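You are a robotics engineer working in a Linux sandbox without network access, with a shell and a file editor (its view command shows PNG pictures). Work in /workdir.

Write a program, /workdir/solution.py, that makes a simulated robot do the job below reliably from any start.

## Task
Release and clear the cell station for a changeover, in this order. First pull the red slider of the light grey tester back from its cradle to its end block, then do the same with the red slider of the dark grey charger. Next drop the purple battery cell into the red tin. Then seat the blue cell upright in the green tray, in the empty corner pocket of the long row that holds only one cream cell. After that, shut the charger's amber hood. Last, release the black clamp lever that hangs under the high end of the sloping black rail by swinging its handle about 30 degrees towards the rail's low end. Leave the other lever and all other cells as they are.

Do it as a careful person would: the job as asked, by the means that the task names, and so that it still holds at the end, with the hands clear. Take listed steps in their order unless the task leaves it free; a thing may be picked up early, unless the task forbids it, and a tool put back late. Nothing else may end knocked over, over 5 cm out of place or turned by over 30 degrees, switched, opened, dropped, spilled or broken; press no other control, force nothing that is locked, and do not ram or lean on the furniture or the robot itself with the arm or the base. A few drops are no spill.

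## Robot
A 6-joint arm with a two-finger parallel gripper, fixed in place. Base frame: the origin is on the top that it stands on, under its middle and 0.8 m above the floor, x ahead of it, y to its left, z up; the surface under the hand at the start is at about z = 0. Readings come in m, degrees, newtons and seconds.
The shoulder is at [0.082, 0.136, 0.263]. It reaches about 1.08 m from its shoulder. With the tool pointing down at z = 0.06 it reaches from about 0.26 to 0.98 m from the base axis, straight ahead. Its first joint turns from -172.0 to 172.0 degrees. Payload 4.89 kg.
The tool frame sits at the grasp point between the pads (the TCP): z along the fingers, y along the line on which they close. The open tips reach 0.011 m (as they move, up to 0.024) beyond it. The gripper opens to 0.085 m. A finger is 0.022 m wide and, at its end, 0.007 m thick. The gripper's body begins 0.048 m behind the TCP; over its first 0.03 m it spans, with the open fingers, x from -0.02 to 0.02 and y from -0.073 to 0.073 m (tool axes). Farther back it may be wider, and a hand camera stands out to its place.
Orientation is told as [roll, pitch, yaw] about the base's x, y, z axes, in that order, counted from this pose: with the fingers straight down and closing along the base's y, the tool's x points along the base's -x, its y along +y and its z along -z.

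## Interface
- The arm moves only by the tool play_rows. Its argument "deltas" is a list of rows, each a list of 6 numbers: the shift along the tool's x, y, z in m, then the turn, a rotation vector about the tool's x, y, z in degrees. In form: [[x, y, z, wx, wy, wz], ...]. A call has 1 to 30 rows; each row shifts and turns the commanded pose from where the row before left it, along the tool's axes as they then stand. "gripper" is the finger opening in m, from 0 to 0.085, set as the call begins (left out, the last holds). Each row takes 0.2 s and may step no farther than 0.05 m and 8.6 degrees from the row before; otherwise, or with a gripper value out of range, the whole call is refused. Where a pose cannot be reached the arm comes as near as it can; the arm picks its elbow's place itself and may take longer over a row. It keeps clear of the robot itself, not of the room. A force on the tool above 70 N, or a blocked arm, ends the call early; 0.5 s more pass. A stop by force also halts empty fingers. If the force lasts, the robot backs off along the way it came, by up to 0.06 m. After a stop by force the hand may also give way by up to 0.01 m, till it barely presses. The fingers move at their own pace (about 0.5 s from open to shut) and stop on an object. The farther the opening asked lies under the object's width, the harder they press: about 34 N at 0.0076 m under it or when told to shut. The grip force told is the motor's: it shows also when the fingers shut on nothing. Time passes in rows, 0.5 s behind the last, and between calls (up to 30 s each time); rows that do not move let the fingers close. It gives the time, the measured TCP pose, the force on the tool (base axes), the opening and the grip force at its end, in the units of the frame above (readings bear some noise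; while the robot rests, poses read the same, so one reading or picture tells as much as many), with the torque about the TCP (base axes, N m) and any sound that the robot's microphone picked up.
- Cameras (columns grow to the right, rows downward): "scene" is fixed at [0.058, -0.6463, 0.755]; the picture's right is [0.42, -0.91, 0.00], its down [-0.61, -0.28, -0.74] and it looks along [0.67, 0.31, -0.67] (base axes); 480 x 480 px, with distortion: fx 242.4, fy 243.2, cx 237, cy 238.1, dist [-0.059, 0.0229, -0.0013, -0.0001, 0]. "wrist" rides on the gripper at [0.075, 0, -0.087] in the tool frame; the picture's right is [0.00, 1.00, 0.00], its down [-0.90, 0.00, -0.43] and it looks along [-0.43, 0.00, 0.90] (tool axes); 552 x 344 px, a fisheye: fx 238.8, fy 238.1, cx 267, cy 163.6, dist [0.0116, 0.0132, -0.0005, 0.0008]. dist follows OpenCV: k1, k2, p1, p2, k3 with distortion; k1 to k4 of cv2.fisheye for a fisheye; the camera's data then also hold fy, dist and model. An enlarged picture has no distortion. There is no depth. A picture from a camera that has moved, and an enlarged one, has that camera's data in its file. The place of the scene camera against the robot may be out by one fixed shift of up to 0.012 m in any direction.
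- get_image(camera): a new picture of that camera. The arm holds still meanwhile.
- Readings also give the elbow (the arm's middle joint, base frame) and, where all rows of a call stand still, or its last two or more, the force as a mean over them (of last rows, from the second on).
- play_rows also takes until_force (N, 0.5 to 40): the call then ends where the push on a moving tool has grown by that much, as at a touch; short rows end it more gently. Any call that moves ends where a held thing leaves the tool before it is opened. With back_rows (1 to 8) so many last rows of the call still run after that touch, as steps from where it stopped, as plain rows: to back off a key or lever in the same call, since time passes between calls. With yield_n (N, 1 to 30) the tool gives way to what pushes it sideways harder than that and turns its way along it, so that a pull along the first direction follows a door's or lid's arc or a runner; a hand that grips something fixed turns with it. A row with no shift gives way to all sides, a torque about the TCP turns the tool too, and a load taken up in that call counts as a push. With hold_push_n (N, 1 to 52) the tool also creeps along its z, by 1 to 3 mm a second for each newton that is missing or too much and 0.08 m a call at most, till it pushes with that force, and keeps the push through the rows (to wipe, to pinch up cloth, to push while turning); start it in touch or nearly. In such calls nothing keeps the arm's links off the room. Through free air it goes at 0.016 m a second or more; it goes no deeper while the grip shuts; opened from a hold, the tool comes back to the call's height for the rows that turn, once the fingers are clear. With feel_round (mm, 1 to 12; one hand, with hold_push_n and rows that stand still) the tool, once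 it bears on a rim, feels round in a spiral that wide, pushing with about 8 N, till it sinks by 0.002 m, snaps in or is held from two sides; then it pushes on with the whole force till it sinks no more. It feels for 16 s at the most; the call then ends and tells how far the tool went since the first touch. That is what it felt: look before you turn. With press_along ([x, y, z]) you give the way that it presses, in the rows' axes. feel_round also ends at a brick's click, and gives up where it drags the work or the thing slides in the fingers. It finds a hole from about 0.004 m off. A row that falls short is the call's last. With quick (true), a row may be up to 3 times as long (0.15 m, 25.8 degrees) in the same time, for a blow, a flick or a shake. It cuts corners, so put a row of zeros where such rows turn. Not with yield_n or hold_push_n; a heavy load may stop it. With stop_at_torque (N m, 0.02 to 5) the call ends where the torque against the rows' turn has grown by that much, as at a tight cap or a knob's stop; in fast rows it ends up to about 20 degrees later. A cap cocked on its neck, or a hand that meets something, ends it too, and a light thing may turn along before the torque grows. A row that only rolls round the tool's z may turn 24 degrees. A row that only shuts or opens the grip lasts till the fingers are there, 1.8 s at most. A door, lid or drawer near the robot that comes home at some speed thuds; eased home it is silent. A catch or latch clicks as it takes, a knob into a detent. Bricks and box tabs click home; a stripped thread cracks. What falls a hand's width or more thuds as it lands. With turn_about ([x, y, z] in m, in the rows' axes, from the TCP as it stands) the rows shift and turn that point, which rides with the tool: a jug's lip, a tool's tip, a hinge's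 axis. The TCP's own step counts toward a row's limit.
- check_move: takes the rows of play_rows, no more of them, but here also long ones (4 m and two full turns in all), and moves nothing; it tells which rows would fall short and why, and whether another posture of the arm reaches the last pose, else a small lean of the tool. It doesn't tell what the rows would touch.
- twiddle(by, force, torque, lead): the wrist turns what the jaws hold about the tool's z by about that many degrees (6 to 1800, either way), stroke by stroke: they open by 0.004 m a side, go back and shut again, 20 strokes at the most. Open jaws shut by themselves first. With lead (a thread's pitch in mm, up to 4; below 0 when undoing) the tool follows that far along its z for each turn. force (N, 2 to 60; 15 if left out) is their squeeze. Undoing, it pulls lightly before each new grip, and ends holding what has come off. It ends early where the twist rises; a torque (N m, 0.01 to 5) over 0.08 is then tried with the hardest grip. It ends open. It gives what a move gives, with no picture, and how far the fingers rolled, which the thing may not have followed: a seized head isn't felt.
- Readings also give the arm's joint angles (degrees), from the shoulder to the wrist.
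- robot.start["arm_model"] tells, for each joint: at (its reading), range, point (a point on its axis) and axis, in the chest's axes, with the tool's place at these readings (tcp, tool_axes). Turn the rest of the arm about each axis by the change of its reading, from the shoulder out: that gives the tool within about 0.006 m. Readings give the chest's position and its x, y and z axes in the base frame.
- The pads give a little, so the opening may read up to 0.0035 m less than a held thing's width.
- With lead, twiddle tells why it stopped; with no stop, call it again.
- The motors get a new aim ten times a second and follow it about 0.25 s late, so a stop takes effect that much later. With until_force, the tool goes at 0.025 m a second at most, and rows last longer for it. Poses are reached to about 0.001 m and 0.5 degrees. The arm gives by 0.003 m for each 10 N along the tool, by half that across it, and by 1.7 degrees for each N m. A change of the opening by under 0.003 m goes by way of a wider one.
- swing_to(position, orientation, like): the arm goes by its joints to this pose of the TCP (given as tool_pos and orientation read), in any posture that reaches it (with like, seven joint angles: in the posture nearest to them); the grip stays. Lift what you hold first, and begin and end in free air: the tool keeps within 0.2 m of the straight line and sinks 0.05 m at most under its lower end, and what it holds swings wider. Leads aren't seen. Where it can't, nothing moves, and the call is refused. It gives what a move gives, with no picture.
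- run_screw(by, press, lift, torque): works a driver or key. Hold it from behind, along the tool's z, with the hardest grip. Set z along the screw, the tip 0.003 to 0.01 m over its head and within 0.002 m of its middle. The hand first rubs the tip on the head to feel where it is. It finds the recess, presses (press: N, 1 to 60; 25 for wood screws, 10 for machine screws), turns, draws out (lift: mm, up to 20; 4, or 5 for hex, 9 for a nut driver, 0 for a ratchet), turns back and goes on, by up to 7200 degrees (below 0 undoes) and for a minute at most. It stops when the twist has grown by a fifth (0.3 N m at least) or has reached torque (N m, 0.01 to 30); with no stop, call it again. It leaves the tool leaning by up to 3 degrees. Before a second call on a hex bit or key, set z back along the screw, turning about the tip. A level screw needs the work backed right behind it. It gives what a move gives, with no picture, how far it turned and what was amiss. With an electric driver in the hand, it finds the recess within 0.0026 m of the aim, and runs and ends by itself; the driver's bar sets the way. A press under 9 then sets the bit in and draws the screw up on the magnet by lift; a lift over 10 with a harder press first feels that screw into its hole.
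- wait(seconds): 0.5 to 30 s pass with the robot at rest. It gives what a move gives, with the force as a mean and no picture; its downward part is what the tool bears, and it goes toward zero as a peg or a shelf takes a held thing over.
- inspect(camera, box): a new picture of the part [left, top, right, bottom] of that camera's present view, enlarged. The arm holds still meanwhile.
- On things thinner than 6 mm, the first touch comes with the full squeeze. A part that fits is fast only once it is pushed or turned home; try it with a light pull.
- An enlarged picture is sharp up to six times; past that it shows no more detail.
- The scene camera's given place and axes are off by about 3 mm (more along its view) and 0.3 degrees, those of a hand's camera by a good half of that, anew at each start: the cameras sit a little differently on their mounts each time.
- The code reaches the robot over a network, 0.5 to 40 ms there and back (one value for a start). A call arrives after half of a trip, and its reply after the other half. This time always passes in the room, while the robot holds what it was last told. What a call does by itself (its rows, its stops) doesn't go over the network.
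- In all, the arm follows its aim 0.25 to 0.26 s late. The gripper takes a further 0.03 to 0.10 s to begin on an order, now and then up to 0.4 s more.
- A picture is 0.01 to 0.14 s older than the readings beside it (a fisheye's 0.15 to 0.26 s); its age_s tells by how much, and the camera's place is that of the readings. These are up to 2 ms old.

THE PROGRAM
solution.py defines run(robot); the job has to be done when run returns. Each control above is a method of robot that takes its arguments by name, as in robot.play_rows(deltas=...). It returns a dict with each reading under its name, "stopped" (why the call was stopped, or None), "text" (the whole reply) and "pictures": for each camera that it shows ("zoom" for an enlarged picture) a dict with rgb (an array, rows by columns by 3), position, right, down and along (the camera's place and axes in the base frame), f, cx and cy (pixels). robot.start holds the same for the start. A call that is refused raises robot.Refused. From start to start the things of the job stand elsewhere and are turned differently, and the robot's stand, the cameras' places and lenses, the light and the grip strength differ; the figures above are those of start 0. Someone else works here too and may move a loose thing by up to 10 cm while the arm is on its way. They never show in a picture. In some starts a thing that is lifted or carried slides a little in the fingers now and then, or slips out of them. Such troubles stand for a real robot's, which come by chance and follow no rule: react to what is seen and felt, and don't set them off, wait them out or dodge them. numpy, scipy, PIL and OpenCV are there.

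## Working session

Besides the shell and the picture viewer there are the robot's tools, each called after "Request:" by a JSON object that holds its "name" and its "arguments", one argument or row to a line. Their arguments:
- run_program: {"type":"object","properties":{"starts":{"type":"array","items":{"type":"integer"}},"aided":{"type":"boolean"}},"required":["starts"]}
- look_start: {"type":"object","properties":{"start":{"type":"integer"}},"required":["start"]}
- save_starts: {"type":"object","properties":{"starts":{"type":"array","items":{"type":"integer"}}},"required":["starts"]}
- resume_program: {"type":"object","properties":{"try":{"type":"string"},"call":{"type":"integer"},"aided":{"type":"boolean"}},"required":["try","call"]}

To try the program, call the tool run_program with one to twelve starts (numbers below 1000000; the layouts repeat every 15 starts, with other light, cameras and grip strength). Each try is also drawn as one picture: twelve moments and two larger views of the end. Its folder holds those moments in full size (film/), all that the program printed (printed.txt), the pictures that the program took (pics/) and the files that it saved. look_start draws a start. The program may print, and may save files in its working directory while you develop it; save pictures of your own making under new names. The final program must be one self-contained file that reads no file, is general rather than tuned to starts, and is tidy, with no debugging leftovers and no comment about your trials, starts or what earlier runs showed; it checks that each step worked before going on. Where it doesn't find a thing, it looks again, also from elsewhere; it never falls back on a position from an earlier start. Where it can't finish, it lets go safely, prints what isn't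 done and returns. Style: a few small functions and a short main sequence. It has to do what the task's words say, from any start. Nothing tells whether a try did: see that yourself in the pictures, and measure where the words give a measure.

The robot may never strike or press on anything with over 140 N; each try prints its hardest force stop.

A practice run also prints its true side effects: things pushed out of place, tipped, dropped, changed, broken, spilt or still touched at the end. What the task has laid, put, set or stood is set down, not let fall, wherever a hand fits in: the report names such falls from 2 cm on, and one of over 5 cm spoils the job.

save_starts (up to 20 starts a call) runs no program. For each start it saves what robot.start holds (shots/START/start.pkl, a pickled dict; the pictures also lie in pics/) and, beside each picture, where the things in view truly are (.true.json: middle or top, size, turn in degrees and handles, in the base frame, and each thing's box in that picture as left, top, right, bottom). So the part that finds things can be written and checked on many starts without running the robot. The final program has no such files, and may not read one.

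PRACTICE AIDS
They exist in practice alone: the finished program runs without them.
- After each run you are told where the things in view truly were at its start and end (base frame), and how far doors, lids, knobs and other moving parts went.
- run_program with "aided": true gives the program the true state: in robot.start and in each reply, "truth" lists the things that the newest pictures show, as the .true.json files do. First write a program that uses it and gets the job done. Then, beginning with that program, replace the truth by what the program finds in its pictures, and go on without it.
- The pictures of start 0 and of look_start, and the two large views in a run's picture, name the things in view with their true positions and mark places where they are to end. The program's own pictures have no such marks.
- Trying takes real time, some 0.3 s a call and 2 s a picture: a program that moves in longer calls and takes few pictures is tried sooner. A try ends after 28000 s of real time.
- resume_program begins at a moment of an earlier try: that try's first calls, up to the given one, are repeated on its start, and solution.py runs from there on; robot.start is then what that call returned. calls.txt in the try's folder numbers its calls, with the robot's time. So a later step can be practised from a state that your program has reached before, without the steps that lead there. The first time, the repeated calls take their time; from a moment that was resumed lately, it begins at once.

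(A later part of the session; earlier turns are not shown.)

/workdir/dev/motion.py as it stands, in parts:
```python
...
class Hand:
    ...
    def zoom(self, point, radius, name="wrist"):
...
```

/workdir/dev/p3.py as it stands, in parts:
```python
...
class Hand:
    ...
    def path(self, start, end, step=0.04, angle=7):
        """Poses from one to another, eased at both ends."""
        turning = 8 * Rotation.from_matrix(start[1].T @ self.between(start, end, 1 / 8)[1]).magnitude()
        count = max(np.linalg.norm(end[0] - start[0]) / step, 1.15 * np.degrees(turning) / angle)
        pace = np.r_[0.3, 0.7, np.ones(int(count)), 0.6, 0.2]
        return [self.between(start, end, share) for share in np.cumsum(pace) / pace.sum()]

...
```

Request:
{"name": "run_program", "arguments": {
  "starts": [105,106,107,108,109,110,111,112,113,114,115,116]
}}

```text
start 105: the program ran to its end; ended at 210 s after 145 calls; force stops 0; side effects: none; picture: runs/029_start105/film.png
truly, at the start (base frame, m): red tester probe middle [0.707, -0.328, 0.056], slid to 0.013 (shut 0.0, open 0.013); red charger probe middle [0.416, -0.332, 0.056], slid to 0.013 (shut 0.0, open 0.013); purple returned cell middle [0.864, -0.483, 0.035], turned -2.0 degrees; red reject tin middle [0.761, -0.045, 0.048], turned 154.0 degrees; blue returned cell middle [0.55, -0.435, 0.035], turned 0.0 degrees; green finished tray pocket one top [0.821, -0.317, 0.003], turned 0.0 degrees; amber charger hood middle [0.377, -0.268, 0.093], turned to 80.0 degrees (shut 0.0, open 80.0); left black clamp lever middle [1.014, -0.05, 0.209], turned to -0.0 degrees (shut 0.0, open 32.0); black charge dial middle [0.478, -0.253, 0.049], turned to 0.0 degrees (shut 0.0, open 90.0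); green test button middle [0.728, -0.247, 0.045], slid to -0.0 (shut 0.0, open 0.003); orange charge button middle [0.498, -0.33, 0.045], slid to -0.0 (shut 0.0, open 0.003); labelled cell middle [0.821, -0.203, 0.038], turned 63.0 degrees
truly, at the end (base frame, m): red tester probe middle [0.72, -0.328, 0.056], slid to 0.0002 (shut 0.0, open 0.013); red charger probe middle [0.429, -0.332, 0.056], slid to 0.0 (shut 0.0, open 0.013); purple returned cell middle [0.757, -0.046, 0.039], turned 36.0 degrees; red reject tin middle [0.76, -0.046, 0.048], turned 154.0 degrees; blue returned cell middle [0.821, -0.316, 0.038], turned 21.0 degrees; green finished tray pocket one top [0.821, -0.317, 0.003], turned 0.0 degrees; amber charger hood middle [0.377, -0.332, 0.073], turned to -0.0 degrees (shut 0.0, open 80.0); left black clamp lever middle [1.025, -0.05, 0.213], turned to 32.0 degrees (shut 0.0, open 32.0); new cell middle [0.933, -0.258, 0.038], turned -141.0 degrees; new cell middle [0.971, -0.258, 0.038], turned 136.0 degrees; new cell middle [0.933, -0.296, 0.038], turned -20.0 degrees; new cell middle [0.971, -0.296, 0.038], turned -176.0 degrees; labelled cell middle [0.859, -0.203, 0.038], turned -46.0 degrees; labelled cell middle [0.859, -0.241, 0.038], turned -71.0 degrees; new cell middle [1.009, -0.296, 0.038], turned -9.0 degrees; black infeed tray middle [0.99, -0.277, 0.013], turned 0.0 degrees
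truly, parts that move: red tester probe slides from 0 (shut) to 13 (open) mm: 13 at the start, 0.2 to 13 on the way, 0.2 at the end; red charger probe slides from 0 (shut) to 13 (open) mm: 13 at the start, 0 to 13 on the way, 0 at the end; amber charger hood turns from 0 (shut) to 80 (open) degrees: 80 at the start, -0 to 80 on the way, -0 at the end; left black clamp lever turns from 0 (shut) to 32 (open) degrees: -0 at the start, -0 to 32 on the way, 32 at the end; black charge dial turns from 0 (shut) to 90 (open) degrees: 0 at the start, 0 to 0 on the way, 0 at the end; green test button slides from 0 (shut) to 3 (open) mm: -0 at the start, -0 to -0 on the way, -0 at the end; orange charge button slides from 0 (shut) to 3 (open) mm: -0 at the start, -0 to -0 on the way, -0 at the end; charger contact pin slides from 0 (shut) to 4 (open) mm: -0 at the start, -0 to -0 on the way, -0 at the end
All steps are done.

start 106: the program ran to its end; ended at 233 s after 173 calls; force stops 0; side effects: none; picture: runs/029_start106/film.png
truly, at the start (base frame, m): red tester probe middle [0.707, -0.328, 0.056], slid to 0.013 (shut 0.0, open 0.013); red charger probe middle [0.416, -0.332, 0.056], slid to 0.013 (shut 0.0, open 0.013); purple returned cell middle [0.895, -0.39, 0.035], turned 0.0 degrees; red reject tin middle [0.534, 0.027, 0.048], turned -134.0 degrees; blue returned cell middle [0.55, -0.399, 0.035], turned 0.0 degrees; green finished tray pocket one top [0.821, -0.281, 0.003], turned 0.0 degrees; amber charger hood middle [0.377, -0.268, 0.093], turned to 80.0 degrees (shut 0.0, open 80.0); left black clamp lever middle [1.014, -0.05, 0.209], turned to -0.0 degrees (shut 0.0, open 32.0); orange charge button middle [0.498,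 -0.33, 0.045], slid to -0.0 (shut 0.0, open 0.003)
truly, at the end (base frame, m): red tester probe middle [0.72, -0.328, 0.056], slid to 0.0 (shut 0.0, open 0.013); red charger probe middle [0.429, -0.332, 0.056], slid to 0.0001 (shut 0.0, open 0.013); red reject tin middle [0.535, 0.027, 0.048], turned -133.0 degrees; blue returned cell middle [0.822, -0.281, 0.038], turned 51.0 degrees; green finished tray pocket one top [0.821, -0.281, 0.003], turned 0.0 degrees; amber charger hood middle [0.377, -0.332, 0.073], turned to -0.0 degrees (shut 0.0, open 80.0); left black clamp lever middle [1.025, -0.05, 0.213], turned to 32.0 degrees (shut 0.0, open 32.0); new cell middle [0.933, -0.222, 0.038], turned -141.0 degrees; new cell middle [0.971, -0.222, 0.038], turned 136.0 degrees; new cell middle [0.933, -0.26, 0.038], turned -20.0 degrees; new cell middle [0.971, -0.26, 0.038], turned -176.0 degrees; new cell middle [1.009, -0.26, 0.038], turned -9.0 degrees; labelled cell middle [0.859, -0.205, 0.038], turned -71.0 degrees; labelled cell middle [0.859, -0.167, 0.038], turned -46.0 degrees; new cell middle [1.047, -0.26, 0.038], turned 29.0 degrees; black infeed tray middle [0.99, -0.241, 0.013], turned 0.0 degrees
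truly, parts that move: red tester probe slides from 0 (shut) to 13 (open) mm: 13 at the start, 0 to 13 on the way, 0 at the end; red charger probe slides from 0 (shut) to 13 (open) mm: 13 at the start, 0.1 to 13 on the way, 0.1 at the end; amber charger hood turns from 0 (shut) to 80 (open) degrees: 80 at the start, -0 to 80 on the way, -0 at the end; left black clamp lever turns from 0 (shut) to 32 (open) degrees: -0 at the start, -0 to 32 on the way, 32 at the end; orange charge button slides from 0 (shut) to 3 (open) mm: -0 at the start, -0 to -0 on the way, -0 at the end; charger contact pin slides from 0 (shut) to 4 (open) mm: -0 at the start, -0 to -0 on the way, -0 at the end; black charge dial turns from 0 (shut) to 90 (open) degrees: 0 at the start, 0 to 0 on the way, 0 at the end; green test button slides from 0 (shut) to 3 (open) mm: -0 at the start, -0 to -0 on the way, -0 at the end
All steps are done.

start 107: the program ran to its end; ended at 207 s after 148 calls; force stops 0; side effects: none; picture: runs/029_start107/film.png
truly, at the start (base frame, m): red tester probe middle [0.268, -0.732, 0.056], slid to 0.013 (shut 0.0, open 0.013); red charger probe middle [0.06, -0.529, 0.056], slid to 0.013 (shut 0.0, open 0.013); purple returned cell middle [-0.064, -0.746, 0.035], turned -90.0 degrees; red reject tin middle [0.395, -0.517, 0.048], turned -176.0 degrees; blue returned cell middle [0.09, -0.688, 0.035], turned -45.0 degrees; green finished tray pocket one top [0.365, -0.796, 0.003], turned -45.0 degrees; amber charger hood middle [0.077, -0.456, 0.093], turned to 80.0 degrees (shut 0.0, open 80.0); left black clamp lever middle [0.682, -0.752, 0.209], turned to -0.0 degrees (shut 0.0, open 32.0); orange charge button middle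 [0.119, -0.585, 0.045], slid to -0.0 (shut 0.0, open 0.003); black charge dial middle [0.159, -0.517, 0.049], turned to 0.0 degrees (shut 0.0, open 90.0)
truly, at the end (base frame, m): red charger probe middle [0.069, -0.538, 0.056], slid to 0.0002 (shut 0.0, open 0.013); purple returned cell middle [0.387, -0.501, 0.015], turned 19.0 degrees; red reject tin middle [0.395, -0.514, 0.048], turned -177.0 degrees; amber charger hood middle [0.032, -0.502, 0.073], turned to -0.0 degrees (shut 0.0, open 80.0); left black clamp lever middle [0.69, -0.76, 0.213], turned to 32.0 degrees (shut 0.0, open 32.0); new cell middle [0.486, -0.833, 0.038], turned 174.0 degrees; new cell middle [0.513, -0.86, 0.038], turned 91.0 degrees; new cell middle [0.459, -0.86, 0.038], turned -65.0 degrees; new cell middle [0.486, -0.887, 0.038], turned 139.0 degrees; new cell middle [0.513, -0.914, 0.038], turned -54.0 degrees; labelled cell middle [0.446, -0.769, 0.038], turned -116.0 degrees; labelled cell middle [0.473, -0.742, 0.038], turned -91.0 degrees; new cell middle [0.54, -0.941, 0.038], turned -16.0 degrees; black infeed tray middle [0.513, -0.887, 0.013], turned -45.0 degrees; labelled cell middle [0.446, -0.715, 0.038], turned 18.0 degrees; green finished tray middle [0.419, -0.769, 0.013], turned -45.0 degrees
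truly, parts that move: red tester probe slides from 0 (shut) to 13 (open) mm: 13 at the start, 0.1 to 13 on the way, 0.1 at the end; red charger probe slides from 0 (shut) to 13 (open) mm: 13 at the start, 0.2 to 13 on the way, 0.2 at the end; amber charger hood turns from 0 (shut) to 80 (open) degrees: 80 at the start, -0 to 80 on the way, -0 at the end; left black clamp lever turns from 0 (shut) to 32 (open) degrees: -0 at the start, -0 to 32 on the way, 32 at the end; orange charge button slides from 0 (shut) to 3 (open) mm: -0 at the start, -0 to -0 on the way, -0 at the end; black charge dial turns from 0 (shut) to 90 (open) degrees: 0 at the start, 0 to 0 on the way, 0 at the end; charger contact pin slides from 0 (shut) to 4 (open) mm: -0 at the start, -0 to -0 on the way, -0 at the end; tester contact pin slides from 0 (shut) to 4 (open) mm: -0 at the start, -0 to -0 on the way, -0 at the end
All steps are done.

start 108: the program ran to its end; ended at 204 s after 145 calls; force stops 0; side effects: none; picture: runs/029_start108/film.png
truly, at the start (base frame, m): red tester probe middle [0.328, 0.607, 0.056], slid to 0.013 (shut 0.0, open 0.013); red charger probe middle [0.332, 0.316, 0.056], slid to 0.013 (shut 0.0, open 0.013); purple returned cell middle [0.552, 0.798, 0.035], turned 64.0 degrees; red reject tin middle [0.085, 0.525, 0.048], turned 155.0 degrees; blue returned cell middle [0.408, 0.45, 0.035], turned 90.0 degrees; green finished tray pocket one top [0.29, 0.721, 0.003], turned 90.0 degrees; amber charger hood middle [0.268, 0.277, 0.093], turned to 80.0 degrees (shut 0.0, open 80.0); left black clamp lever middle [0.05, 0.914, 0.209], turned to -0.0 degrees (shut 0.0, open 32.0); black charge dial middle [0.253, 0.378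, 0.049], turned to 0.0 degrees (shut 0.0, open 90.0); green test button middle [0.247, 0.628, 0.045], slid to -0.0 (shut 0.0, open 0.003); orange charge button middle [0.33, 0.398, 0.045], slid to -0.0 (shut 0.0, open 0.003); labelled cell middle [0.176, 0.721, 0.038], turned 153.0 degrees
truly, at the end (base frame, m): red tester probe middle [0.328, 0.62, 0.056], slid to 0.0 (shut 0.0, open 0.013); red charger probe middle [0.332, 0.329, 0.056], slid to 0.0 (shut 0.0, open 0.013); purple returned cell middle [0.11, 0.521, 0.015], turned 161.0 degrees; red reject tin middle [0.085, 0.527, 0.048], turned 155.0 degrees; amber charger hood middle [0.332, 0.277, 0.073], turned to -0.0 degrees (shut 0.0, open 80.0); left black clamp lever middle [0.05, 0.925, 0.213], turned to 32.0 degrees (shut 0.0, open 32.0); new cell middle [0.231, 0.833, 0.038], turned -51.0 degrees; new cell middle [0.231, 0.871, 0.038], turned -134.0 degrees; new cell middle [0.269, 0.833, 0.038], turned 70.0 degrees; new cell middle [0.269, 0.871, 0.038], turned -86.0 degrees; new cell middle [0.269, 0.909, 0.038], turned 81.0 degrees; labelled cell middle [0.214, 0.759, 0.038], turned 19.0 degrees; labelled cell middle [0.176, 0.759, 0.038], turned 44.0 degrees; new cell middle [0.269, 0.947, 0.038], turned 119.0 degrees; black infeed tray middle [0.25, 0.89, 0.013], turned 90.0 degrees; labelled cell middle [0.176, 0.721, 0.038], turned 153.0 degrees
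truly, parts that move: red tester probe slides from 0 (shut) to 13 (open) mm: 13 at the start, 0 to 13 on the way, 0 at the end; red charger probe slides from 0 (shut) to 13 (open) mm: 13 at the start, 0 to 13 on the way, 0 at the end; amber charger hood turns from 0 (shut) to 80 (open) degrees: 80 at the start, -0 to 80 on the way, -0 at the end; left black clamp lever turns from 0 (shut) to 32 (open) degrees: -0 at the start, -0 to 32 on the way, 32 at the end; black charge dial turns from 0 (shut) to 90 (open) degrees: 0 at the start, 0 to 0 on the way, 0 at the end; green test button slides from 0 (shut) to 3 (open) mm: -0 at the start, -0 to -0 on the way, -0 at the end; orange charge button slides from 0 (shut) to 3 (open) mm: -0 at the start, -0 to -0 on the way, -0 at the end; tester contact pin slides from 0 (shut) to 4 (open) mm: -0 at the start, -0 to -0 on the way, -0 at the end
All steps are done.

start 109: the program ran to its end; ended at 204 s after 153 calls; force stops 0; side effects: none; picture: runs/029_start109/film.png
truly, at the start (base frame, m): red tester probe middle [0.607, -0.328, 0.056], slid to 0.013 (shut 0.0, open 0.013); red charger probe middle [0.316, -0.332, 0.056], slid to 0.013 (shut 0.0, open 0.013); purple returned cell middle [0.399, -0.47, 0.035], turned -152.0 degrees; red reject tin middle [0.361, -0.111, 0.048], turned 161.0 degrees; blue returned cell middle [0.45, -0.495, 0.035], turned 0.0 degrees; green finished tray pocket one top [0.721, -0.377, 0.003], turned 0.0 degrees; amber charger hood middle [0.277, -0.268, 0.093], turned to 80.0 degrees (shut 0.0, open 80.0); left black clamp lever middle [0.914, -0.05, 0.209], turned to -0.0 degrees (shut 0.0, open 32.0); orange charge button middle [0.398, -0.33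, 0.045], slid to -0.0 (shut 0.0, open 0.003); black charge dial middle [0.378, -0.253, 0.049], turned to 0.0 degrees (shut 0.0, open 90.0)
truly, at the end (base frame, m): red tester probe middle [0.62, -0.328, 0.056], slid to 0.0001 (shut 0.0, open 0.013); red charger probe middle [0.329, -0.332, 0.056], slid to 0.0001 (shut 0.0, open 0.013); purple returned cell middle [0.364, -0.125, 0.039], turned -175.0 degrees; red reject tin middle [0.361, -0.111, 0.048], turned 161.0 degrees; blue returned cell middle [0.72, -0.378, 0.038], turned 70.0 degrees; green finished tray pocket one top [0.721, -0.377, 0.003], turned 0.0 degrees; amber charger hood middle [0.277, -0.332, 0.073], turned to -0.0 degrees (shut 0.0, open 80.0); left black clamp lever middle [0.925, -0.05, 0.213], turned to 32.0 degrees (shut 0.0, open 32.0); labelled cell middle [0.759, -0.263, 0.038], turned -46.0 degrees; new cell middle [0.833, -0.318, 0.038], turned -141.0 degrees; new cell middle [0.871, -0.318, 0.038], turned 136.0 degrees; labelled cell middle [0.759, -0.301, 0.038], turned -71.0 degrees; new cell middle [0.833, -0.356, 0.038], turned -20.0 degrees; new cell middle [0.871, -0.356, 0.038], turned -176.0 degrees; new cell middle [0.909, -0.356, 0.038], turned -9.0 degrees; black infeed tray middle [0.89, -0.337, 0.013], turned 0.0 degrees
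truly, parts that move: red tester probe slides from 0 (shut) to 13 (open) mm: 13 at the start, 0.1 to 13 on the way, 0.1 at the end; red charger probe slides from 0 (shut) to 13 (open) mm: 13 at the start, 0.1 to 13 on the way, 0.1 at the end; amber charger hood turns from 0 (shut) to 80 (open) degrees: 80 at the start, -0 to 80 on the way, -0 at the end; left black clamp lever turns from 0 (shut) to 32 (open) degrees: -0 at the start, -0 to 32 on the way, 32 at the end; orange charge button slides from 0 (shut) to 3 (open) mm: -0 at the start, -0 to -0 on the way, -0 at the end; black charge dial turns from 0 (shut) to 90 (open) degrees: 0 at the start, 0 to 0 on the way, 0 at the end; charger contact pin slides from 0 (shut) to 4 (open) mm: -0 at the start, -0 to -0 on the way, -0 at the end; green test button slides from 0 (shut) to 3 (open) mm: -0 at the start, -0 to -0 on the way, -0 at the end
All steps are done.

start 110: the program ran to its end; ended at 203 s after 142 calls; force stops 0; side effects: none; picture: runs/029_start110/film.png
truly, at the start (base frame, m): red tester probe middle [0.707, -0.328, 0.056], slid to 0.013 (shut 0.0, open 0.013); red charger probe middle [0.416, -0.332, 0.056], slid to 0.013 (shut 0.0, open 0.013); purple returned cell middle [0.666, -0.396, 0.035], turned -123.0 degrees; red reject tin middle [0.484, -0.081, 0.048], turned -34.0 degrees; blue returned cell middle [0.55, -0.399, 0.035], turned 0.0 degrees; green finished tray pocket one top [0.821, -0.281, 0.003], turned 0.0 degrees; amber charger hood middle [0.377, -0.268, 0.093], turned to 80.0 degrees (shut 0.0, open 80.0); left black clamp lever middle [1.014, -0.05, 0.209], turned to -0.0 degrees (shut 0.0, open 32.0); black charge dial middle [0.478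, -0.253, 0.049], turned to 0.0 degrees (shut 0.0, open 90.0); orange charge button middle [0.498, -0.33, 0.045], slid to -0.0 (shut 0.0, open 0.003)
truly, at the end (base frame, m): red tester probe middle [0.72, -0.328, 0.056], slid to 0.0001 (shut 0.0, open 0.013); red charger probe middle [0.429, -0.332, 0.056], slid to 0.0002 (shut 0.0, open 0.013); purple returned cell middle [0.484, -0.08, 0.039], turned -123.0 degrees; red reject tin middle [0.484, -0.081, 0.048], turned -34.0 degrees; blue returned cell middle [0.822, -0.281, 0.038], turned 52.0 degrees; green finished tray pocket one top [0.821, -0.281, 0.003], turned 0.0 degrees; amber charger hood middle [0.377, -0.332, 0.073], turned to -0.0 degrees (shut 0.0, open 80.0); left black clamp lever middle [1.025, -0.05, 0.213], turned to 32.0 degrees (shut 0.0, open 32.0); new cell middle [0.933, -0.222, 0.038], turned -141.0 degrees; new cell middle [0.971, -0.222, 0.038], turned 136.0 degrees; new cell middle [0.933, -0.26, 0.038], turned -20.0 degrees; new cell middle [0.971, -0.26, 0.038], turned -176.0 degrees; new cell middle [1.009, -0.26, 0.038], turned -9.0 degrees; labelled cell middle [0.859, -0.205, 0.038], turned -71.0 degrees; labelled cell middle [0.859, -0.167, 0.038], turned -46.0 degrees; new cell middle [1.047, -0.26, 0.038], turned 29.0 degrees
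truly, parts that move: red tester probe slides from 0 (shut) to 13 (open) mm: 13 at the start, 0.1 to 13 on the way, 0.1 at the end; red charger probe slides from 0 (shut) to 13 (open) mm: 13 at the start, 0.2 to 13 on the way, 0.2 at the end; amber charger hood turns from 0 (shut) to 80 (open) degrees: 80 at the start, -0 to 80 on the way, -0 at the end; left black clamp lever turns from 0 (shut) to 32 (open) degrees: -0 at the start, -0 to 32 on the way, 32 at the end; black charge dial turns from 0 (shut) to 90 (open) degrees: 0 at the start, 0 to 0 on the way, 0 at the end; orange charge button slides from 0 (shut) to 3 (open) mm: -0 at the start, -0 to -0 on the way, -0 at the end; charger contact pin slides from 0 (shut) to 4 (open) mm: -0 at the start, -0 to -0 on the way, -0 at the end; green test button slides from 0 (shut) to 3 (open) mm: -0 at the start, -0 to -0 on the way, -0 at the end
All steps are done.

start 111: the program ran to its end; ended at 208 s after 146 calls; force stops 0; side effects: none; picture: runs/029_start111/film.png
truly, at the start (base frame, m): red tester probe middle [0.268, -0.732, 0.056], slid to 0.013 (shut 0.0, open 0.013); red charger probe middle [0.06, -0.529, 0.056], slid to 0.013 (shut 0.0, open 0.013); purple returned cell middle [-0.026, -0.834, 0.035], turned -85.0 degrees; red reject tin middle [0.35, -0.405, 0.048], turned 125.0 degrees; blue returned cell middle [0.091, -0.687, 0.035], turned -45.0 degrees; green finished tray pocket one top [0.366, -0.795, 0.003], turned -45.0 degrees; amber charger hood middle [0.077, -0.456, 0.093], turned to 80.0 degrees (shut 0.0, open 80.0); left black clamp lever middle [0.682, -0.752, 0.209], turned to -0.0 degrees (shut 0.0, open 32.0)
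truly, at the end (base frame, m): red charger probe middle [0.069, -0.538, 0.056], slid to 0.0001 (shut 0.0, open 0.013); purple returned cell middle [0.342, -0.404, 0.015], turned 18.0 degrees; red reject tin middle [0.35, -0.406, 0.048], turned 125.0 degrees; amber charger hood middle [0.032, -0.502, 0.073], turned to -0.0 degrees (shut 0.0, open 80.0); left black clamp lever middle [0.689, -0.76, 0.213], turned to 32.0 degrees (shut 0.0, open 32.0); new cell middle [0.486, -0.833, 0.038], turned 174.0 degrees; new cell middle [0.513, -0.86, 0.038], turned 91.0 degrees; new cell middle [0.46, -0.86, 0.038], turned -65.0 degrees; new cell middle [0.486, -0.887, 0.038], turned 139.0 degrees; labelled cell middle [0.446, -0.769, 0.038], turned -116.0 degrees; new cell middle [0.513, -0.914, 0.038], turned -54.0 degrees; labelled cell middle [0.473, -0.742, 0.038], turned -91.0 degrees; black infeed tray middle [0.513, -0.887, 0.013], turned -45.0 degrees; new cell middle [0.54, -0.94, 0.038], turned -16.0 degrees; labelled cell middle [0.446, -0.715, 0.038], turned 18.0 degrees; green finished tray middle [0.419, -0.769, 0.013], turned -45.0 degrees
truly, parts that move: red tester probe slides from 0 (shut) to 13 (open) mm: 13 at the start, 0.1 to 13 on the way, 0.1 at the end; red charger probe slides from 0 (shut) to 13 (open) mm: 13 at the start, 0.1 to 13 on the way, 0.1 at the end; amber charger hood turns from 0 (shut) to 80 (open) degrees: 80 at the start, -0 to 80 on the way, -0 at the end; left black clamp lever turns from 0 (shut) to 32 (open) degrees: -0 at the start, -0 to 32 on the way, 32 at the end; black charge dial turns from 0 (shut) to 90 (open) degrees: 0 at the start, 0 to 0 on the way, 0 at the end; green test button slides from 0 (shut) to 3 (open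) mm: -0 at the start, -0 to -0 on the way, -0 at the end; tester contact pin slides from 0 (shut) to 4 (open) mm: -0 at the start, -0 to -0 on the way, -0 at the end; orange charge button slides from 0 (shut) to 3 (open) mm: -0 at the start, -0 to -0 on the way, -0 at the end
All steps are done.

start 112: the program ran to its end; ended at 201 s after 152 calls; force stops 0; side effects: none; picture: runs/029_start112/film.png
truly, at the start (base frame, m): red tester probe middle [0.661, 0.197, 0.056], slid to 0.013 (shut 0.0, open 0.013); red charger probe middle [0.458, -0.011, 0.056], slid to 0.013 (shut 0.0, open 0.013); purple returned cell middle [0.753, 0.008, 0.035], turned -95.0 degrees; red reject tin middle [0.226, 0.274, 0.048], turned -128.0 degrees; blue returned cell middle [0.595, 0.041, 0.035], turned 45.0 degrees; green finished tray pocket one top [0.704, 0.316, 0.003], turned 45.0 degrees; amber charger hood middle [0.385, 0.006, 0.093], turned to 80.0 degrees (shut 0.0, open 80.0); left black clamp lever middle [0.681, 0.611, 0.209], turned to -0.0 degrees (shut 0.0, open 32.0); black charge dial middle [0.446, 0.088, 0.049], turned to 0.0 degrees (shut 0.0, open 90.0); orange charge button middle [0.515, 0.048, 0.045], slid to -0.0 (shut 0.0, open 0.003); green test button middle [0.619, 0.269, 0.045], slid to -0.0 (shut 0.0, open 0.003)
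truly, at the end (base frame, m): red tester probe middle [0.671, 0.207, 0.056], slid to -0.0 (shut 0.0, open 0.013); red charger probe middle [0.468, -0.002, 0.056], slid to 0.0 (shut 0.0, open 0.013); red reject tin middle [0.225, 0.273, 0.048], turned -128.0 degrees; blue returned cell middle [0.704, 0.317, 0.038], turned 55.0 degrees; green finished tray pocket one top [0.703, 0.316, 0.003], turned 45.0 degrees; amber charger hood middle [0.431, -0.039, 0.073], turned to -0.0 degrees (shut 0.0, open 80.0); left black clamp lever middle [0.689, 0.619, 0.213], turned to 32.0 degrees (shut 0.0, open 32.0); new cell middle [0.741, 0.437, 0.038], turned -96.0 degrees; new cell middle [0.768, 0.464, 0.038], turned -179.0 degrees; new cell middle [0.768, 0.41, 0.038], turned 25.0 degrees; new cell middle [0.795, 0.437, 0.038], turned -131.0 degrees; new cell middle [0.822, 0.464, 0.038], turned 36.0 degrees; labelled cell middle [0.676, 0.397, 0.038], turned -26.0 degrees; labelled cell middle [0.65, 0.424, 0.038], turned -1.0 degrees; new cell middle [0.849, 0.491, 0.038], turned 74.0 degrees; black infeed tray middle [0.795, 0.464, 0.013], turned 45.0 degrees
truly, parts that move: red tester probe slides from 0 (shut) to 13 (open) mm: 13 at the start, 0 to 13 on the way, -0 at the end; red charger probe slides from 0 (shut) to 13 (open) mm: 13 at the start, 0 to 13 on the way, 0 at the end; amber charger hood turns from 0 (shut) to 80 (open) degrees: 80 at the start, -0 to 80 on the way, -0 at the end; left black clamp lever turns from 0 (shut) to 32 (open) degrees: -0 at the start, -0 to 32 on the way, 32 at the end; black charge dial turns from 0 (shut) to 90 (open) degrees: 0 at the start, 0 to 0 on the way, 0 at the end; orange charge button slides from 0 (shut) to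 3 (open) mm: -0 at the start, -0 to -0 on the way, -0 at the end; green test button slides from 0 (shut) to 3 (open) mm: -0 at the start, -0 to -0 on the way, -0 at the end; top left drawer slides from 0 (shut) to 380 (open) mm: 0 at the start, 0 to 0 on the way, 0 at the end
All steps are done.

start 113: the program ran to its end; ended at 224 s after 147 calls; force stops 0; side effects: none; picture: runs/029_start113/film.png
truly, at the start (base frame, m): red tester probe middle [0.707, -0.378, 0.056], slid to 0.013 (shut 0.0, open 0.013); red charger probe middle [0.416, -0.382, 0.056], slid to 0.013 (shut 0.0, open 0.013); purple returned cell middle [0.899, -0.514, 0.035], turned -178.0 degrees; red reject tin middle [0.558, -0.151, 0.048], turned -146.0 degrees; blue returned cell middle [0.55, -0.443, 0.035], turned 0.0 degrees; green finished tray pocket one top [0.821, -0.325, 0.003], turned 0.0 degrees; amber charger hood middle [0.377, -0.318, 0.093], turned to 80.0 degrees (shut 0.0, open 80.0); left black clamp lever middle [1.014, -0.1, 0.209], turned to -0.0 degrees (shut 0.0, open 32.0)
truly, at the end (base frame, m): red tester probe middle [0.72, -0.378, 0.056], slid to -0.0 (shut 0.0, open 0.013); red charger probe middle [0.429, -0.382, 0.056], slid to 0.0 (shut 0.0, open 0.013); red reject tin middle [0.558, -0.151, 0.048], turned -146.0 degrees; blue returned cell middle [0.825, -0.325, 0.038], turned 52.0 degrees; green finished tray pocket one top [0.824, -0.324, 0.003], turned 0.0 degrees; amber charger hood middle [0.377, -0.382, 0.073], turned to -0.0 degrees (shut 0.0, open 80.0); left black clamp lever middle [1.025, -0.1, 0.213], turned to 32.0 degrees (shut 0.0, open 32.0); new cell middle [0.933, -0.266, 0.038], turned -141.0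 degrees; new cell middle [0.971, -0.266, 0.038], turned 136.0 degrees; new cell middle [0.933, -0.304, 0.038], turned -20.0 degrees; new cell middle [0.971, -0.304, 0.038], turned -176.0 degrees; new cell middle [1.009, -0.304, 0.038], turned -9.0 degrees; labelled cell middle [0.863, -0.248, 0.038], turned -71.0 degrees; labelled cell middle [0.863, -0.21, 0.038], turned -46.0 degrees; new cell middle [1.047, -0.304, 0.038], turned 29.0 degrees; black infeed tray middle [0.99, -0.285, 0.013], turned 0.0 degrees
truly, parts that move: red tester probe slides from 0 (shut) to 13 (open) mm: 13 at the start, 0 to 13 on the way, -0 at the end; red charger probe slides from 0 (shut) to 13 (open) mm: 13 at the start, 0 to 13 on the way, 0 at the end; amber charger hood turns from 0 (shut) to 80 (open) degrees: 80 at the start, -0 to 80 on the way, -0 at the end; left black clamp lever turns from 0 (shut) to 32 (open) degrees: -0 at the start, -0 to 32 on the way, 32 at the end; green test button slides from 0 (shut) to 3 (open) mm: -0 at the start, -0 to -0 on the way, -0 at the end; orange charge button slides from 0 (shut) to 3 (open) mm: -0 at the start, -0 to -0 on the way, -0 at the end; black charge dial turns from 0 (shut) to 90 (open) degrees: 0 at the start, 0 to 0 on the way, 0 at the end; top left drawer slides from 0 (shut) to 380 (open) mm: 0 at the start, 0 to 0 on the way, 0 at the end
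All steps are done.

start 114: the program ran to its end; ended at 203 s after 149 calls; force stops 0; side effects: none; picture: runs/029_start114/film.png
truly, at the start (base frame, m): red tester probe middle [0.697, 0.233, 0.056], slid to 0.013 (shut 0.0, open 0.013); red charger probe middle [0.494, 0.024, 0.056], slid to 0.013 (shut 0.0, open 0.013); purple returned cell middle [0.709, 0.03, 0.035], turned 105.0 degrees; red reject tin middle [0.349, 0.338, 0.048], turned 39.0 degrees; blue returned cell middle [0.645, 0.062, 0.035], turned 45.0 degrees; green finished tray pocket one top [0.753, 0.337, 0.003], turned 45.0 degrees; amber charger hood middle [0.421, 0.042, 0.093], turned to 80.0 degrees (shut 0.0, open 80.0); left black clamp lever middle [0.717, 0.646, 0.209], turned to -0.0 degrees (shut 0.0, open 32.0); green test button middle [0.654, 0.305, 0.045], slid to -0.0 (shut 0.0, open 0.003); labelled cell middle [0.673, 0.418, 0.038], turned 108.0 degrees; labelled cell middle [0.699, 0.445, 0.038], turned -1.0 degrees; black charge dial middle [0.482, 0.124, 0.049], turned to 0.0 degrees (shut 0.0, open 90.0); labelled cell middle [0.726, 0.418, 0.038], turned -26.0 degrees; green finished tray middle [0.726, 0.391, 0.013], turned 45.0 degrees; orange charge button middle [0.55, 0.083, 0.045], slid to -0.0 (shut 0.0, open 0.003)
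truly, at the end (base frame, m): red tester probe middle [0.706, 0.242, 0.056], slid to 0.0004 (shut 0.0, open 0.013); red charger probe middle [0.503, 0.033, 0.056], slid to 0.0 (shut 0.0, open 0.013); red reject tin middle [0.349, 0.338, 0.048], turned 39.0 degrees; blue returned cell middle [0.753, 0.338, 0.038], turned 68.0 degrees; amber charger hood middle [0.466, -0.004, 0.073], turned to -0.0 degrees (shut 0.0, open 80.0); left black clamp lever middle [0.725, 0.654, 0.213], turned to 32.0 degrees (shut 0.0, open 32.0); new cell middle [0.791, 0.458, 0.038], turned -96.0 degrees; new cell middle [0.818, 0.485, 0.038], turned -179.0 degrees; new cell middle [0.818, 0.431, 0.038], turned 24.0 degrees; new cell middle [0.844, 0.458, 0.038], turned -131.0 degrees; new cell middle [0.871, 0.485, 0.038], turned 36.0 degrees; labelled cell middle [0.726, 0.418, 0.038], turned -26.0 degrees; labelled cell middle [0.699, 0.445, 0.038], turned -1.0 degrees; new cell middle [0.898, 0.512, 0.038], turned 74.0 degrees; black infeed tray middle [0.844, 0.485, 0.013], turned 45.0 degrees; labelled cell middle [0.673, 0.418, 0.038], turned 108.0 degrees
truly, parts that move: red tester probe slides from 0 (shut) to 13 (open) mm: 13 at the start, 0.4 to 13 on the way, 0.4 at the end; red charger probe slides from 0 (shut) to 13 (open) mm: 13 at the start, 0 to 13 on the way, 0 at the end; amber charger hood turns from 0 (shut) to 80 (open) degrees: 80 at the start, -0 to 80 on the way, -0 at the end; left black clamp lever turns from 0 (shut) to 32 (open) degrees: -0 at the start, -0 to 32 on the way, 32 at the end; green test button slides from 0 (shut) to 3 (open) mm: -0 at the start, -0 to -0 on the way, -0 at the end; black charge dial turns from 0 (shut) to 90 (open) degrees: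 0 at the start, 0 to 0 on the way, 0 at the end; orange charge button slides from 0 (shut) to 3 (open) mm: -0 at the start, -0 to -0 on the way, -0 at the end; top left drawer slides from 0 (shut) to 380 (open) mm: 0 at the start, 0 to 0 on the way, 0 at the end
All steps are done.

start 115: the program ran to its end; ended at 209 s after 149 calls; force stops 0; side effects: none; picture: runs/029_start115/film.png
truly, at the start (base frame, m): red tester probe middle [0.707, -0.328, 0.056], slid to 0.013 (shut 0.0, open 0.013); red charger probe middle [0.416, -0.332, 0.056], slid to 0.013 (shut 0.0, open 0.013); purple returned cell middle [0.751, -0.532, 0.035], turned -170.0 degrees; red reject tin middle [0.558, -0.127, 0.048], turned 139.0 degrees; blue returned cell middle [0.55, -0.438, 0.035], turned 0.0 degrees; green finished tray pocket one top [0.821, -0.32, 0.003], turned 0.0 degrees; amber charger hood middle [0.377, -0.268, 0.093], turned to 80.0 degrees (shut 0.0, open 80.0); left black clamp lever middle [1.014, -0.05, 0.209], turned to -0.0 degrees (shut 0.0, open 32.0); black charge dial middle [0.478, -0.253, 0.049], turned to 0.0 degrees (shut 0.0, open 90.0)
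truly, at the end (base frame, m): red tester probe middle [0.72, -0.328, 0.056], slid to 0.0001 (shut 0.0, open 0.013); red charger probe middle [0.429, -0.332, 0.056], slid to 0.0 (shut 0.0, open 0.013); red reject tin middle [0.559, -0.128, 0.048], turned 139.0 degrees; blue returned cell middle [0.822, -0.32, 0.038], turned 22.0 degrees; green finished tray pocket one top [0.821, -0.32, 0.003], turned 0.0 degrees; amber charger hood middle [0.377, -0.332, 0.073], turned to -0.0 degrees (shut 0.0, open 80.0); left black clamp lever middle [1.025, -0.05, 0.213], turned to 32.0 degrees (shut 0.0, open 32.0); new cell middle [0.933, -0.261, 0.038], turned -141.0 degrees; new cell middle [0.971, -0.261, 0.038], turned 136.0 degrees; new cell middle [0.933, -0.299, 0.038], turned -20.0 degrees; new cell middle [0.971, -0.299, 0.038], turned -176.0 degrees; labelled cell middle [0.859, -0.206, 0.038], turned -46.0 degrees; labelled cell middle [0.859, -0.244, 0.038], turned -71.0 degrees; new cell middle [1.009, -0.299, 0.038], turned -9.0 degrees; black infeed tray middle [0.99, -0.28, 0.013], turned 0.0 degrees; labelled cell middle [0.821, -0.206, 0.038], turned 63.0 degrees
truly, parts that move: red tester probe slides from 0 (shut) to 13 (open) mm: 13 at the start, 0.1 to 13 on the way, 0.1 at the end; red charger probe slides from 0 (shut) to 13 (open) mm: 13 at the start, 0 to 13 on the way, 0 at the end; amber charger hood turns from 0 (shut) to 80 (open) degrees: 80 at the start, -0 to 80 on the way, -0 at the end; left black clamp lever turns from 0 (shut) to 32 (open) degrees: -0 at the start, -0 to 32 on the way, 32 at the end; black charge dial turns from 0 (shut) to 90 (open) degrees: 0 at the start, 0 to 0 on the way, 0 at the end; green test button slides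 from 0 (shut) to 3 (open) mm: -0 at the start, -0 to -0 on the way, -0 at the end; orange charge button slides from 0 (shut) to 3 (open) mm: -0 at the start, -0 to -0 on the way, -0 at the end; top left drawer slides from 0 (shut) to 380 (open) mm: 0 at the start, 0 to 0 on the way, 0 at the end
All steps are done.

start 116: the program ran to its end; ended at 205 s after 145 calls; force stops 0; side effects: none; picture: runs/029_start116/film.png
truly, at the start (base frame, m): red tester probe middle [0.707, -0.378, 0.056], slid to 0.013 (shut 0.0, open 0.013); red charger probe middle [0.416, -0.382, 0.056], slid to 0.013 (shut 0.0, open 0.013); purple returned cell middle [0.508, -0.557, 0.035], turned 172.0 degrees; red reject tin middle [0.543, -0.183, 0.048], turned -80.0 degrees; blue returned cell middle [0.55, -0.453, 0.035], turned 0.0 degrees; green finished tray pocket one top [0.821, -0.335, 0.003], turned 0.0 degrees; amber charger hood middle [0.377, -0.318, 0.093], turned to 80.0 degrees (shut 0.0, open 80.0); left black clamp lever middle [1.014, -0.1, 0.209], turned to -0.0 degrees (shut 0.0, open 32.0)
truly, at the end (base frame, m): red tester probe middle [0.72, -0.378, 0.056], slid to 0.0 (shut 0.0, open 0.013); red charger probe middle [0.429, -0.382, 0.056], slid to 0.0 (shut 0.0, open 0.013); purple returned cell middle [0.541, -0.182, 0.039], turned 168.0 degrees; red reject tin middle [0.543, -0.183, 0.048], turned -80.0 degrees; blue returned cell middle [0.822, -0.335, 0.038], turned 36.0 degrees; green finished tray pocket one top [0.821, -0.335, 0.003], turned 0.0 degrees; amber charger hood middle [0.377, -0.382, 0.073], turned to -0.0 degrees (shut 0.0, open 80.0); left black clamp lever middle [1.025, -0.1, 0.213], turned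 to 32.0 degrees (shut 0.0, open 32.0); new cell middle [0.933, -0.276, 0.038], turned -141.0 degrees; new cell middle [0.971, -0.276, 0.038], turned 136.0 degrees; new cell middle [0.933, -0.314, 0.038], turned -20.0 degrees; new cell middle [0.971, -0.314, 0.038], turned -176.0 degrees; new cell middle [1.009, -0.314, 0.038], turned -9.0 degrees; labelled cell middle [0.859, -0.259, 0.038], turned -71.0 degrees; labelled cell middle [0.859, -0.221, 0.038], turned -46.0 degrees; new cell middle [1.047, -0.314, 0.038], turned 29.0 degrees
truly, parts that move: red tester probe slides from 0 (shut) to 13 (open) mm: 13 at the start, 0 to 13 on the way, 0 at the end; red charger probe slides from 0 (shut) to 13 (open) mm: 13 at the start, 0 to 13 on the way, 0 at the end; amber charger hood turns from 0 (shut) to 80 (open) degrees: 80 at the start, -0 to 80 on the way, -0 at the end; left black clamp lever turns from 0 (shut) to 32 (open) degrees: -0 at the start, -0 to 32 on the way, 32 at the end; green test button slides from 0 (shut) to 3 (open) mm: -0 at the start, -0 to -0 on the way, -0 at the end; orange charge button slides from 0 (shut) to 3 (open) mm: -0 at the start, -0 to -0 on the way, -0 at the end; black charge dial turns from 0 (shut) to 90 (open) degrees: 0 at the start, 0 to 0 on the way, 0 at the end; top left drawer slides from 0 (shut) to 380 (open) mm: 0 at the start, 0 to 0 on the way, 0 at the end
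All steps are done.
```

```bash
cd /workdir/runs; ls 029_start106 029_start106/pics 029_start106/film | head -80; cut -c1-150 029_start106/calls.txt | grep -v check_move | sed -n 1,140p
```

```text
029_start106:
calls.txt
film
film.png
pics
printed.txt
solution.py

029_start106/film:
00_0s.png
01_22s.png
02_37s.png
03_54s.png
04_73s.png
05_90s.png
06_103s.png
07_127s.png
08_153s.png
09_182s.png
10_205s.png
11_233s.png

029_start106/pics:
000_scene.json
000_scene.png
000_wrist.json
000_wrist.png
001_zoom.json
001_zoom.png
002_zoom.json
002_zoom.png
003_zoom.json
003_zoom.png
004_zoom.json
004_zoom.png
005_zoom.json
005_zoom.png
012_zoom.json
012_zoom.png
018_zoom.json
018_zoom.png
024_zoom.json
024_zoom.png
025_zoom.json
025_zoom.png
026_zoom.json
026_zoom.png
027_zoom.json
027_zoom.png
028_zoom.json
028_zoom.png
035_zoom.json
035_zoom.png
053_zoom.json
053_zoom.png
060_zoom.json
060_zoom.png
072_zoom.json
072_zoom.png
074_zoom.json
074_zoom.png
079_zoom.json
079_zoom.png
083_zoom.json
083_zoom.png
086_zoom.json
086_zoom.png
090_zoom.json
090_zoom.png
095_zoom.json
095_zoom.png
106_zoom.json
106_zoom.png
109_zoom.json
109_zoom.png
118_zoom.json
118_zoom.png
125_zoom.json
125_zoom.png
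133_zoom.json
1 0.2 s inspect
2 0.3 s inspect
3 0.9 s inspect
4 1.0 s inspect
5 1.2 s inspect
7 3.1 s play_rows
9 7.1 s play_rows
10 8.5 s play_rows
11 8.5 s inspect
13 10.1 s play_rows
14 16.6 s play_rows
15 18.0 s play_rows
16 18.0 s inspect
18 19.7 s play_rows
19 22.4 s play_rows
20 23.8 s play_rows
21 23.8 s inspect
22 24.1 s inspect
23 24.1 s inspect
24 24.2 s inspect
25 24.3 s inspect
26 25.5 s play_rows
28 27.0 s play_rows
29 29.8 s play_rows
30 31.1 s play_rows
31 31.2 s inspect
33 33.0 s play_rows
34 37.3 s play_rows
35 38.9 s play_rows
36 41.7 s play_rows
37 42.6 s play_rows
38 45.5 s play_rows
39 46.4 s play_rows
40 47.8 s play_rows
42 49.5 s play_rows
43 53.8 s play_rows
44 55.2 s play_rows
45 55.2 s inspect
46 56.1 s play_rows
48 57.6 s play_rows
49 60.2 s play_rows
50 61.5 s play_rows
51 61.6 s inspect
53 64.3 s play_rows
54 67.0 s play_rows
55 68.9 s play_rows
56 71.9 s play_rows
57 72.8 s play_rows
58 74.4 s play_rows
60 76.9 s play_rows
61 76.9 s inspect
62 77.8 s play_rows
63 77.9 s inspect
65 79.5 s play_rows
66 81.6 s play_rows
67 81.7 s inspect
69 84.5 s play_rows
70 84.5 s inspect
72 88.0 s play_rows
73 88.0 s inspect
75 90.5 s play_rows
76 90.5 s inspect
78 95.0 s play_rows
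79 96.6 s play_rows
80 96.7 s inspect
82 98.8 s play_rows
83 103.0 s play_rows
84 104.0 s play_rows
85 105.3 s play_rows
87 107.3 s play_rows
88 111.3 s play_rows
89 111.3 s inspect
91 113.1 s play_rows
92 113.1 s inspect
94 114.8 s play_rows
95 120.6 s play_rows
96 122.1 s play_rows
97 123.8 s play_rows
99 125.5 s play_rows
100 125.5 s inspect
102 127.0 s play_rows
104 130.9 s play_rows
105 132.5 s play_rows
106 132.5 s inspect
108 135.2 s play_rows
109 139.4 s play_rows
110 140.5 s play_rows
111 141.9 s play_rows
112 141.9 s inspect
114 144.0 s play_rows
115 146.1 s play_rows
116 146.2 s inspect
118 148.7 s play_rows
119 148.8 s inspect
121 152.7 s play_rows
122 152.8 s inspect
124 157.3 s play_rows
125 157.3 s inspect
128 160.2 s play_rows
129 161.5 s play_rows
130 164.5 s play_rows
131 164.5 s inspect
132 164.9 s inspect
133 166.5 s play_rows
134 170.1 s play_rows
135 171.2 s wait
136 172.1 s play_rows
137 173.7 s play_rows
139 175.3 s play_rows
140 177.7 s play_rows
141 177.7 s inspect
144 181.7 s play_rows
145 181.7 s inspect
147 182.8 s play_rows
148 184.5 s play_rows
149 188.3 s play_rows
150 189.3 s play_rows
151 193.8 s play_rows
152 198.5 s play_rows
153 200.0 s play_rows
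155 201.6 s play_rows
156 205.2 s play_rows
157 205.2 s inspect
158 206.4 s play_rows
159 210.4 s play_rows
160 210.5 s inspect
161 212.3 s play_rows
162 212.3 s inspect
163 214.3 s play_rows
164 215.7 s play_rows
165 220.7 s play_rows
166 225.4 s play_rows
167 226.8 s play_rows
168 228.8 s play_rows
169 230.1 s play_rows
170 231.4 s play_rows
171 231.5 s inspect
172 233.3 s play_rows
173 233.3 s inspect
```

```bash
cd /workdir/runs; cat > /tmp/m.py <<'E'
import sys,glob,os
from PIL import Image,ImageDraw
def mont(files,out,cols=6,s=260):
    rows=(len(files)+cols-1)//cols
    M=Image.new('RGB',(cols*s,rows*s))
    for i,f in enumerate(files):
        im=Image.open(f).convert('RGB'); im.thumbnail((s,s))
        d=ImageDraw.Draw(im); t=f.split('/')[0][-3:]+' '+os.path.basename(f)[:3]; d.rectangle((0,0,60,12),fill='black'); d.text((2,0),t,fill='yellow')
        M.paste(im,((i%cols)*s,(i//cols)*s))
    M.save(out)
if __name__=='__main__':
    fs=sorted(glob.glob(sys.argv[1]+'/pics/*zoom.png'))[int(sys.argv[2]):int(sys.argv[3])]
    mont(fs,'/tmp/a.png')
E
python3 /tmp/m.py 029_start106 14 38; for d in 029_*; do echo $d $(ls $d/pics/*zoom.png | wc -l); done
```

```text
029_start105 25
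029_start106 40
029_start107 27
029_start108 30
029_start109 26
029_start110 25
029_start111 27
029_start112 27
029_start113 27
029_start114 30
029_start115 26
029_start116 26
```

View /tmp/a.png

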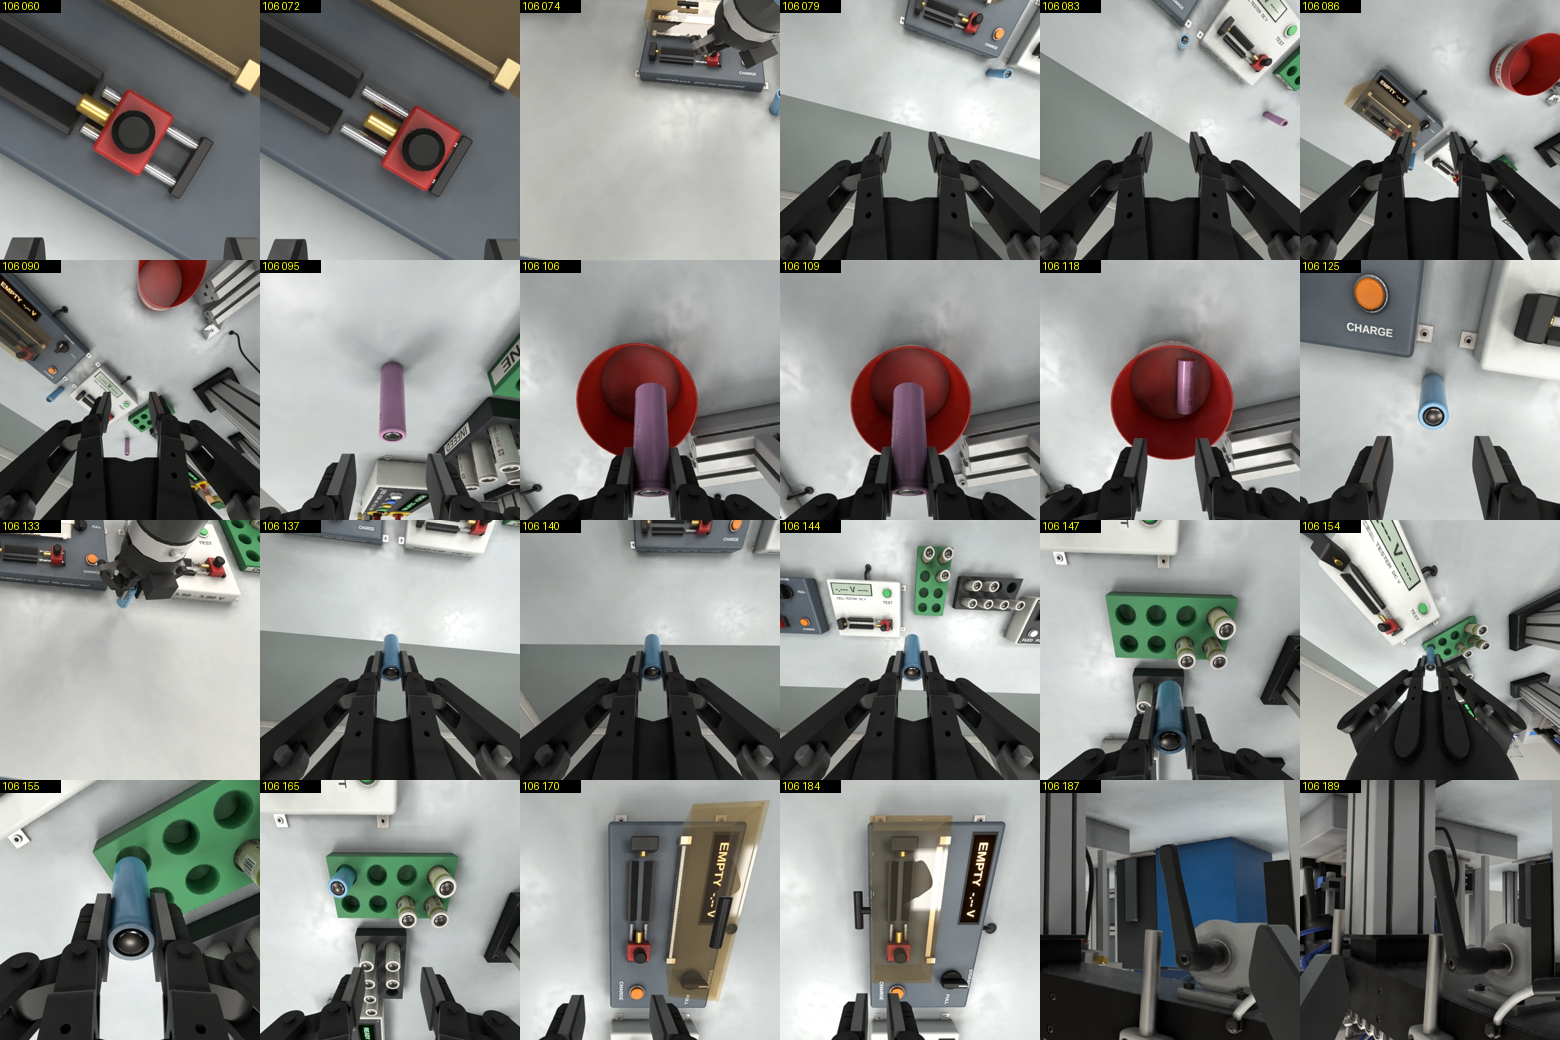

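```bash
cd /workdir/runs; cat > /tmp/m2.py <<'E'
import sys,glob,json,numpy as np,cv2
sys.path.insert(0,'/tmp')
from m import mont
from PIL import Image
out=[]
for d in sorted(glob.glob(sys.argv[1]+'_start*')):
    fs=sorted(glob.glob(d+'/pics/*zoom.png'))
    # last close picture dominated by the red tin; last picture with a big green tray
    tin=tray=None
    for f in fs:
        h,s,v=cv2.split(cv2.cvtColor(np.float32(np.array(Image.open(f).convert('RGB'))/255),cv2.COLOR_RGB2HSV))
        red=(((h<15)|(h>345))&(s>0.4)&(v>0.1)).mean(); gr=((abs(h-135)<25)&(s>0.3)&(v>0.1)).mean()
        if red>0.07: tin=f
        if gr>0.04: tray=f
    out+=[tin,tray]
mont(out,'/tmp/a.png')
E
python3 /tmp/m2.py 029; python3 /tmp/m.py 029_start106 0 14; cp /tmp/a.png /tmp/b.png; python3 /tmp/m2.py 029
```

```text
(no output)
```

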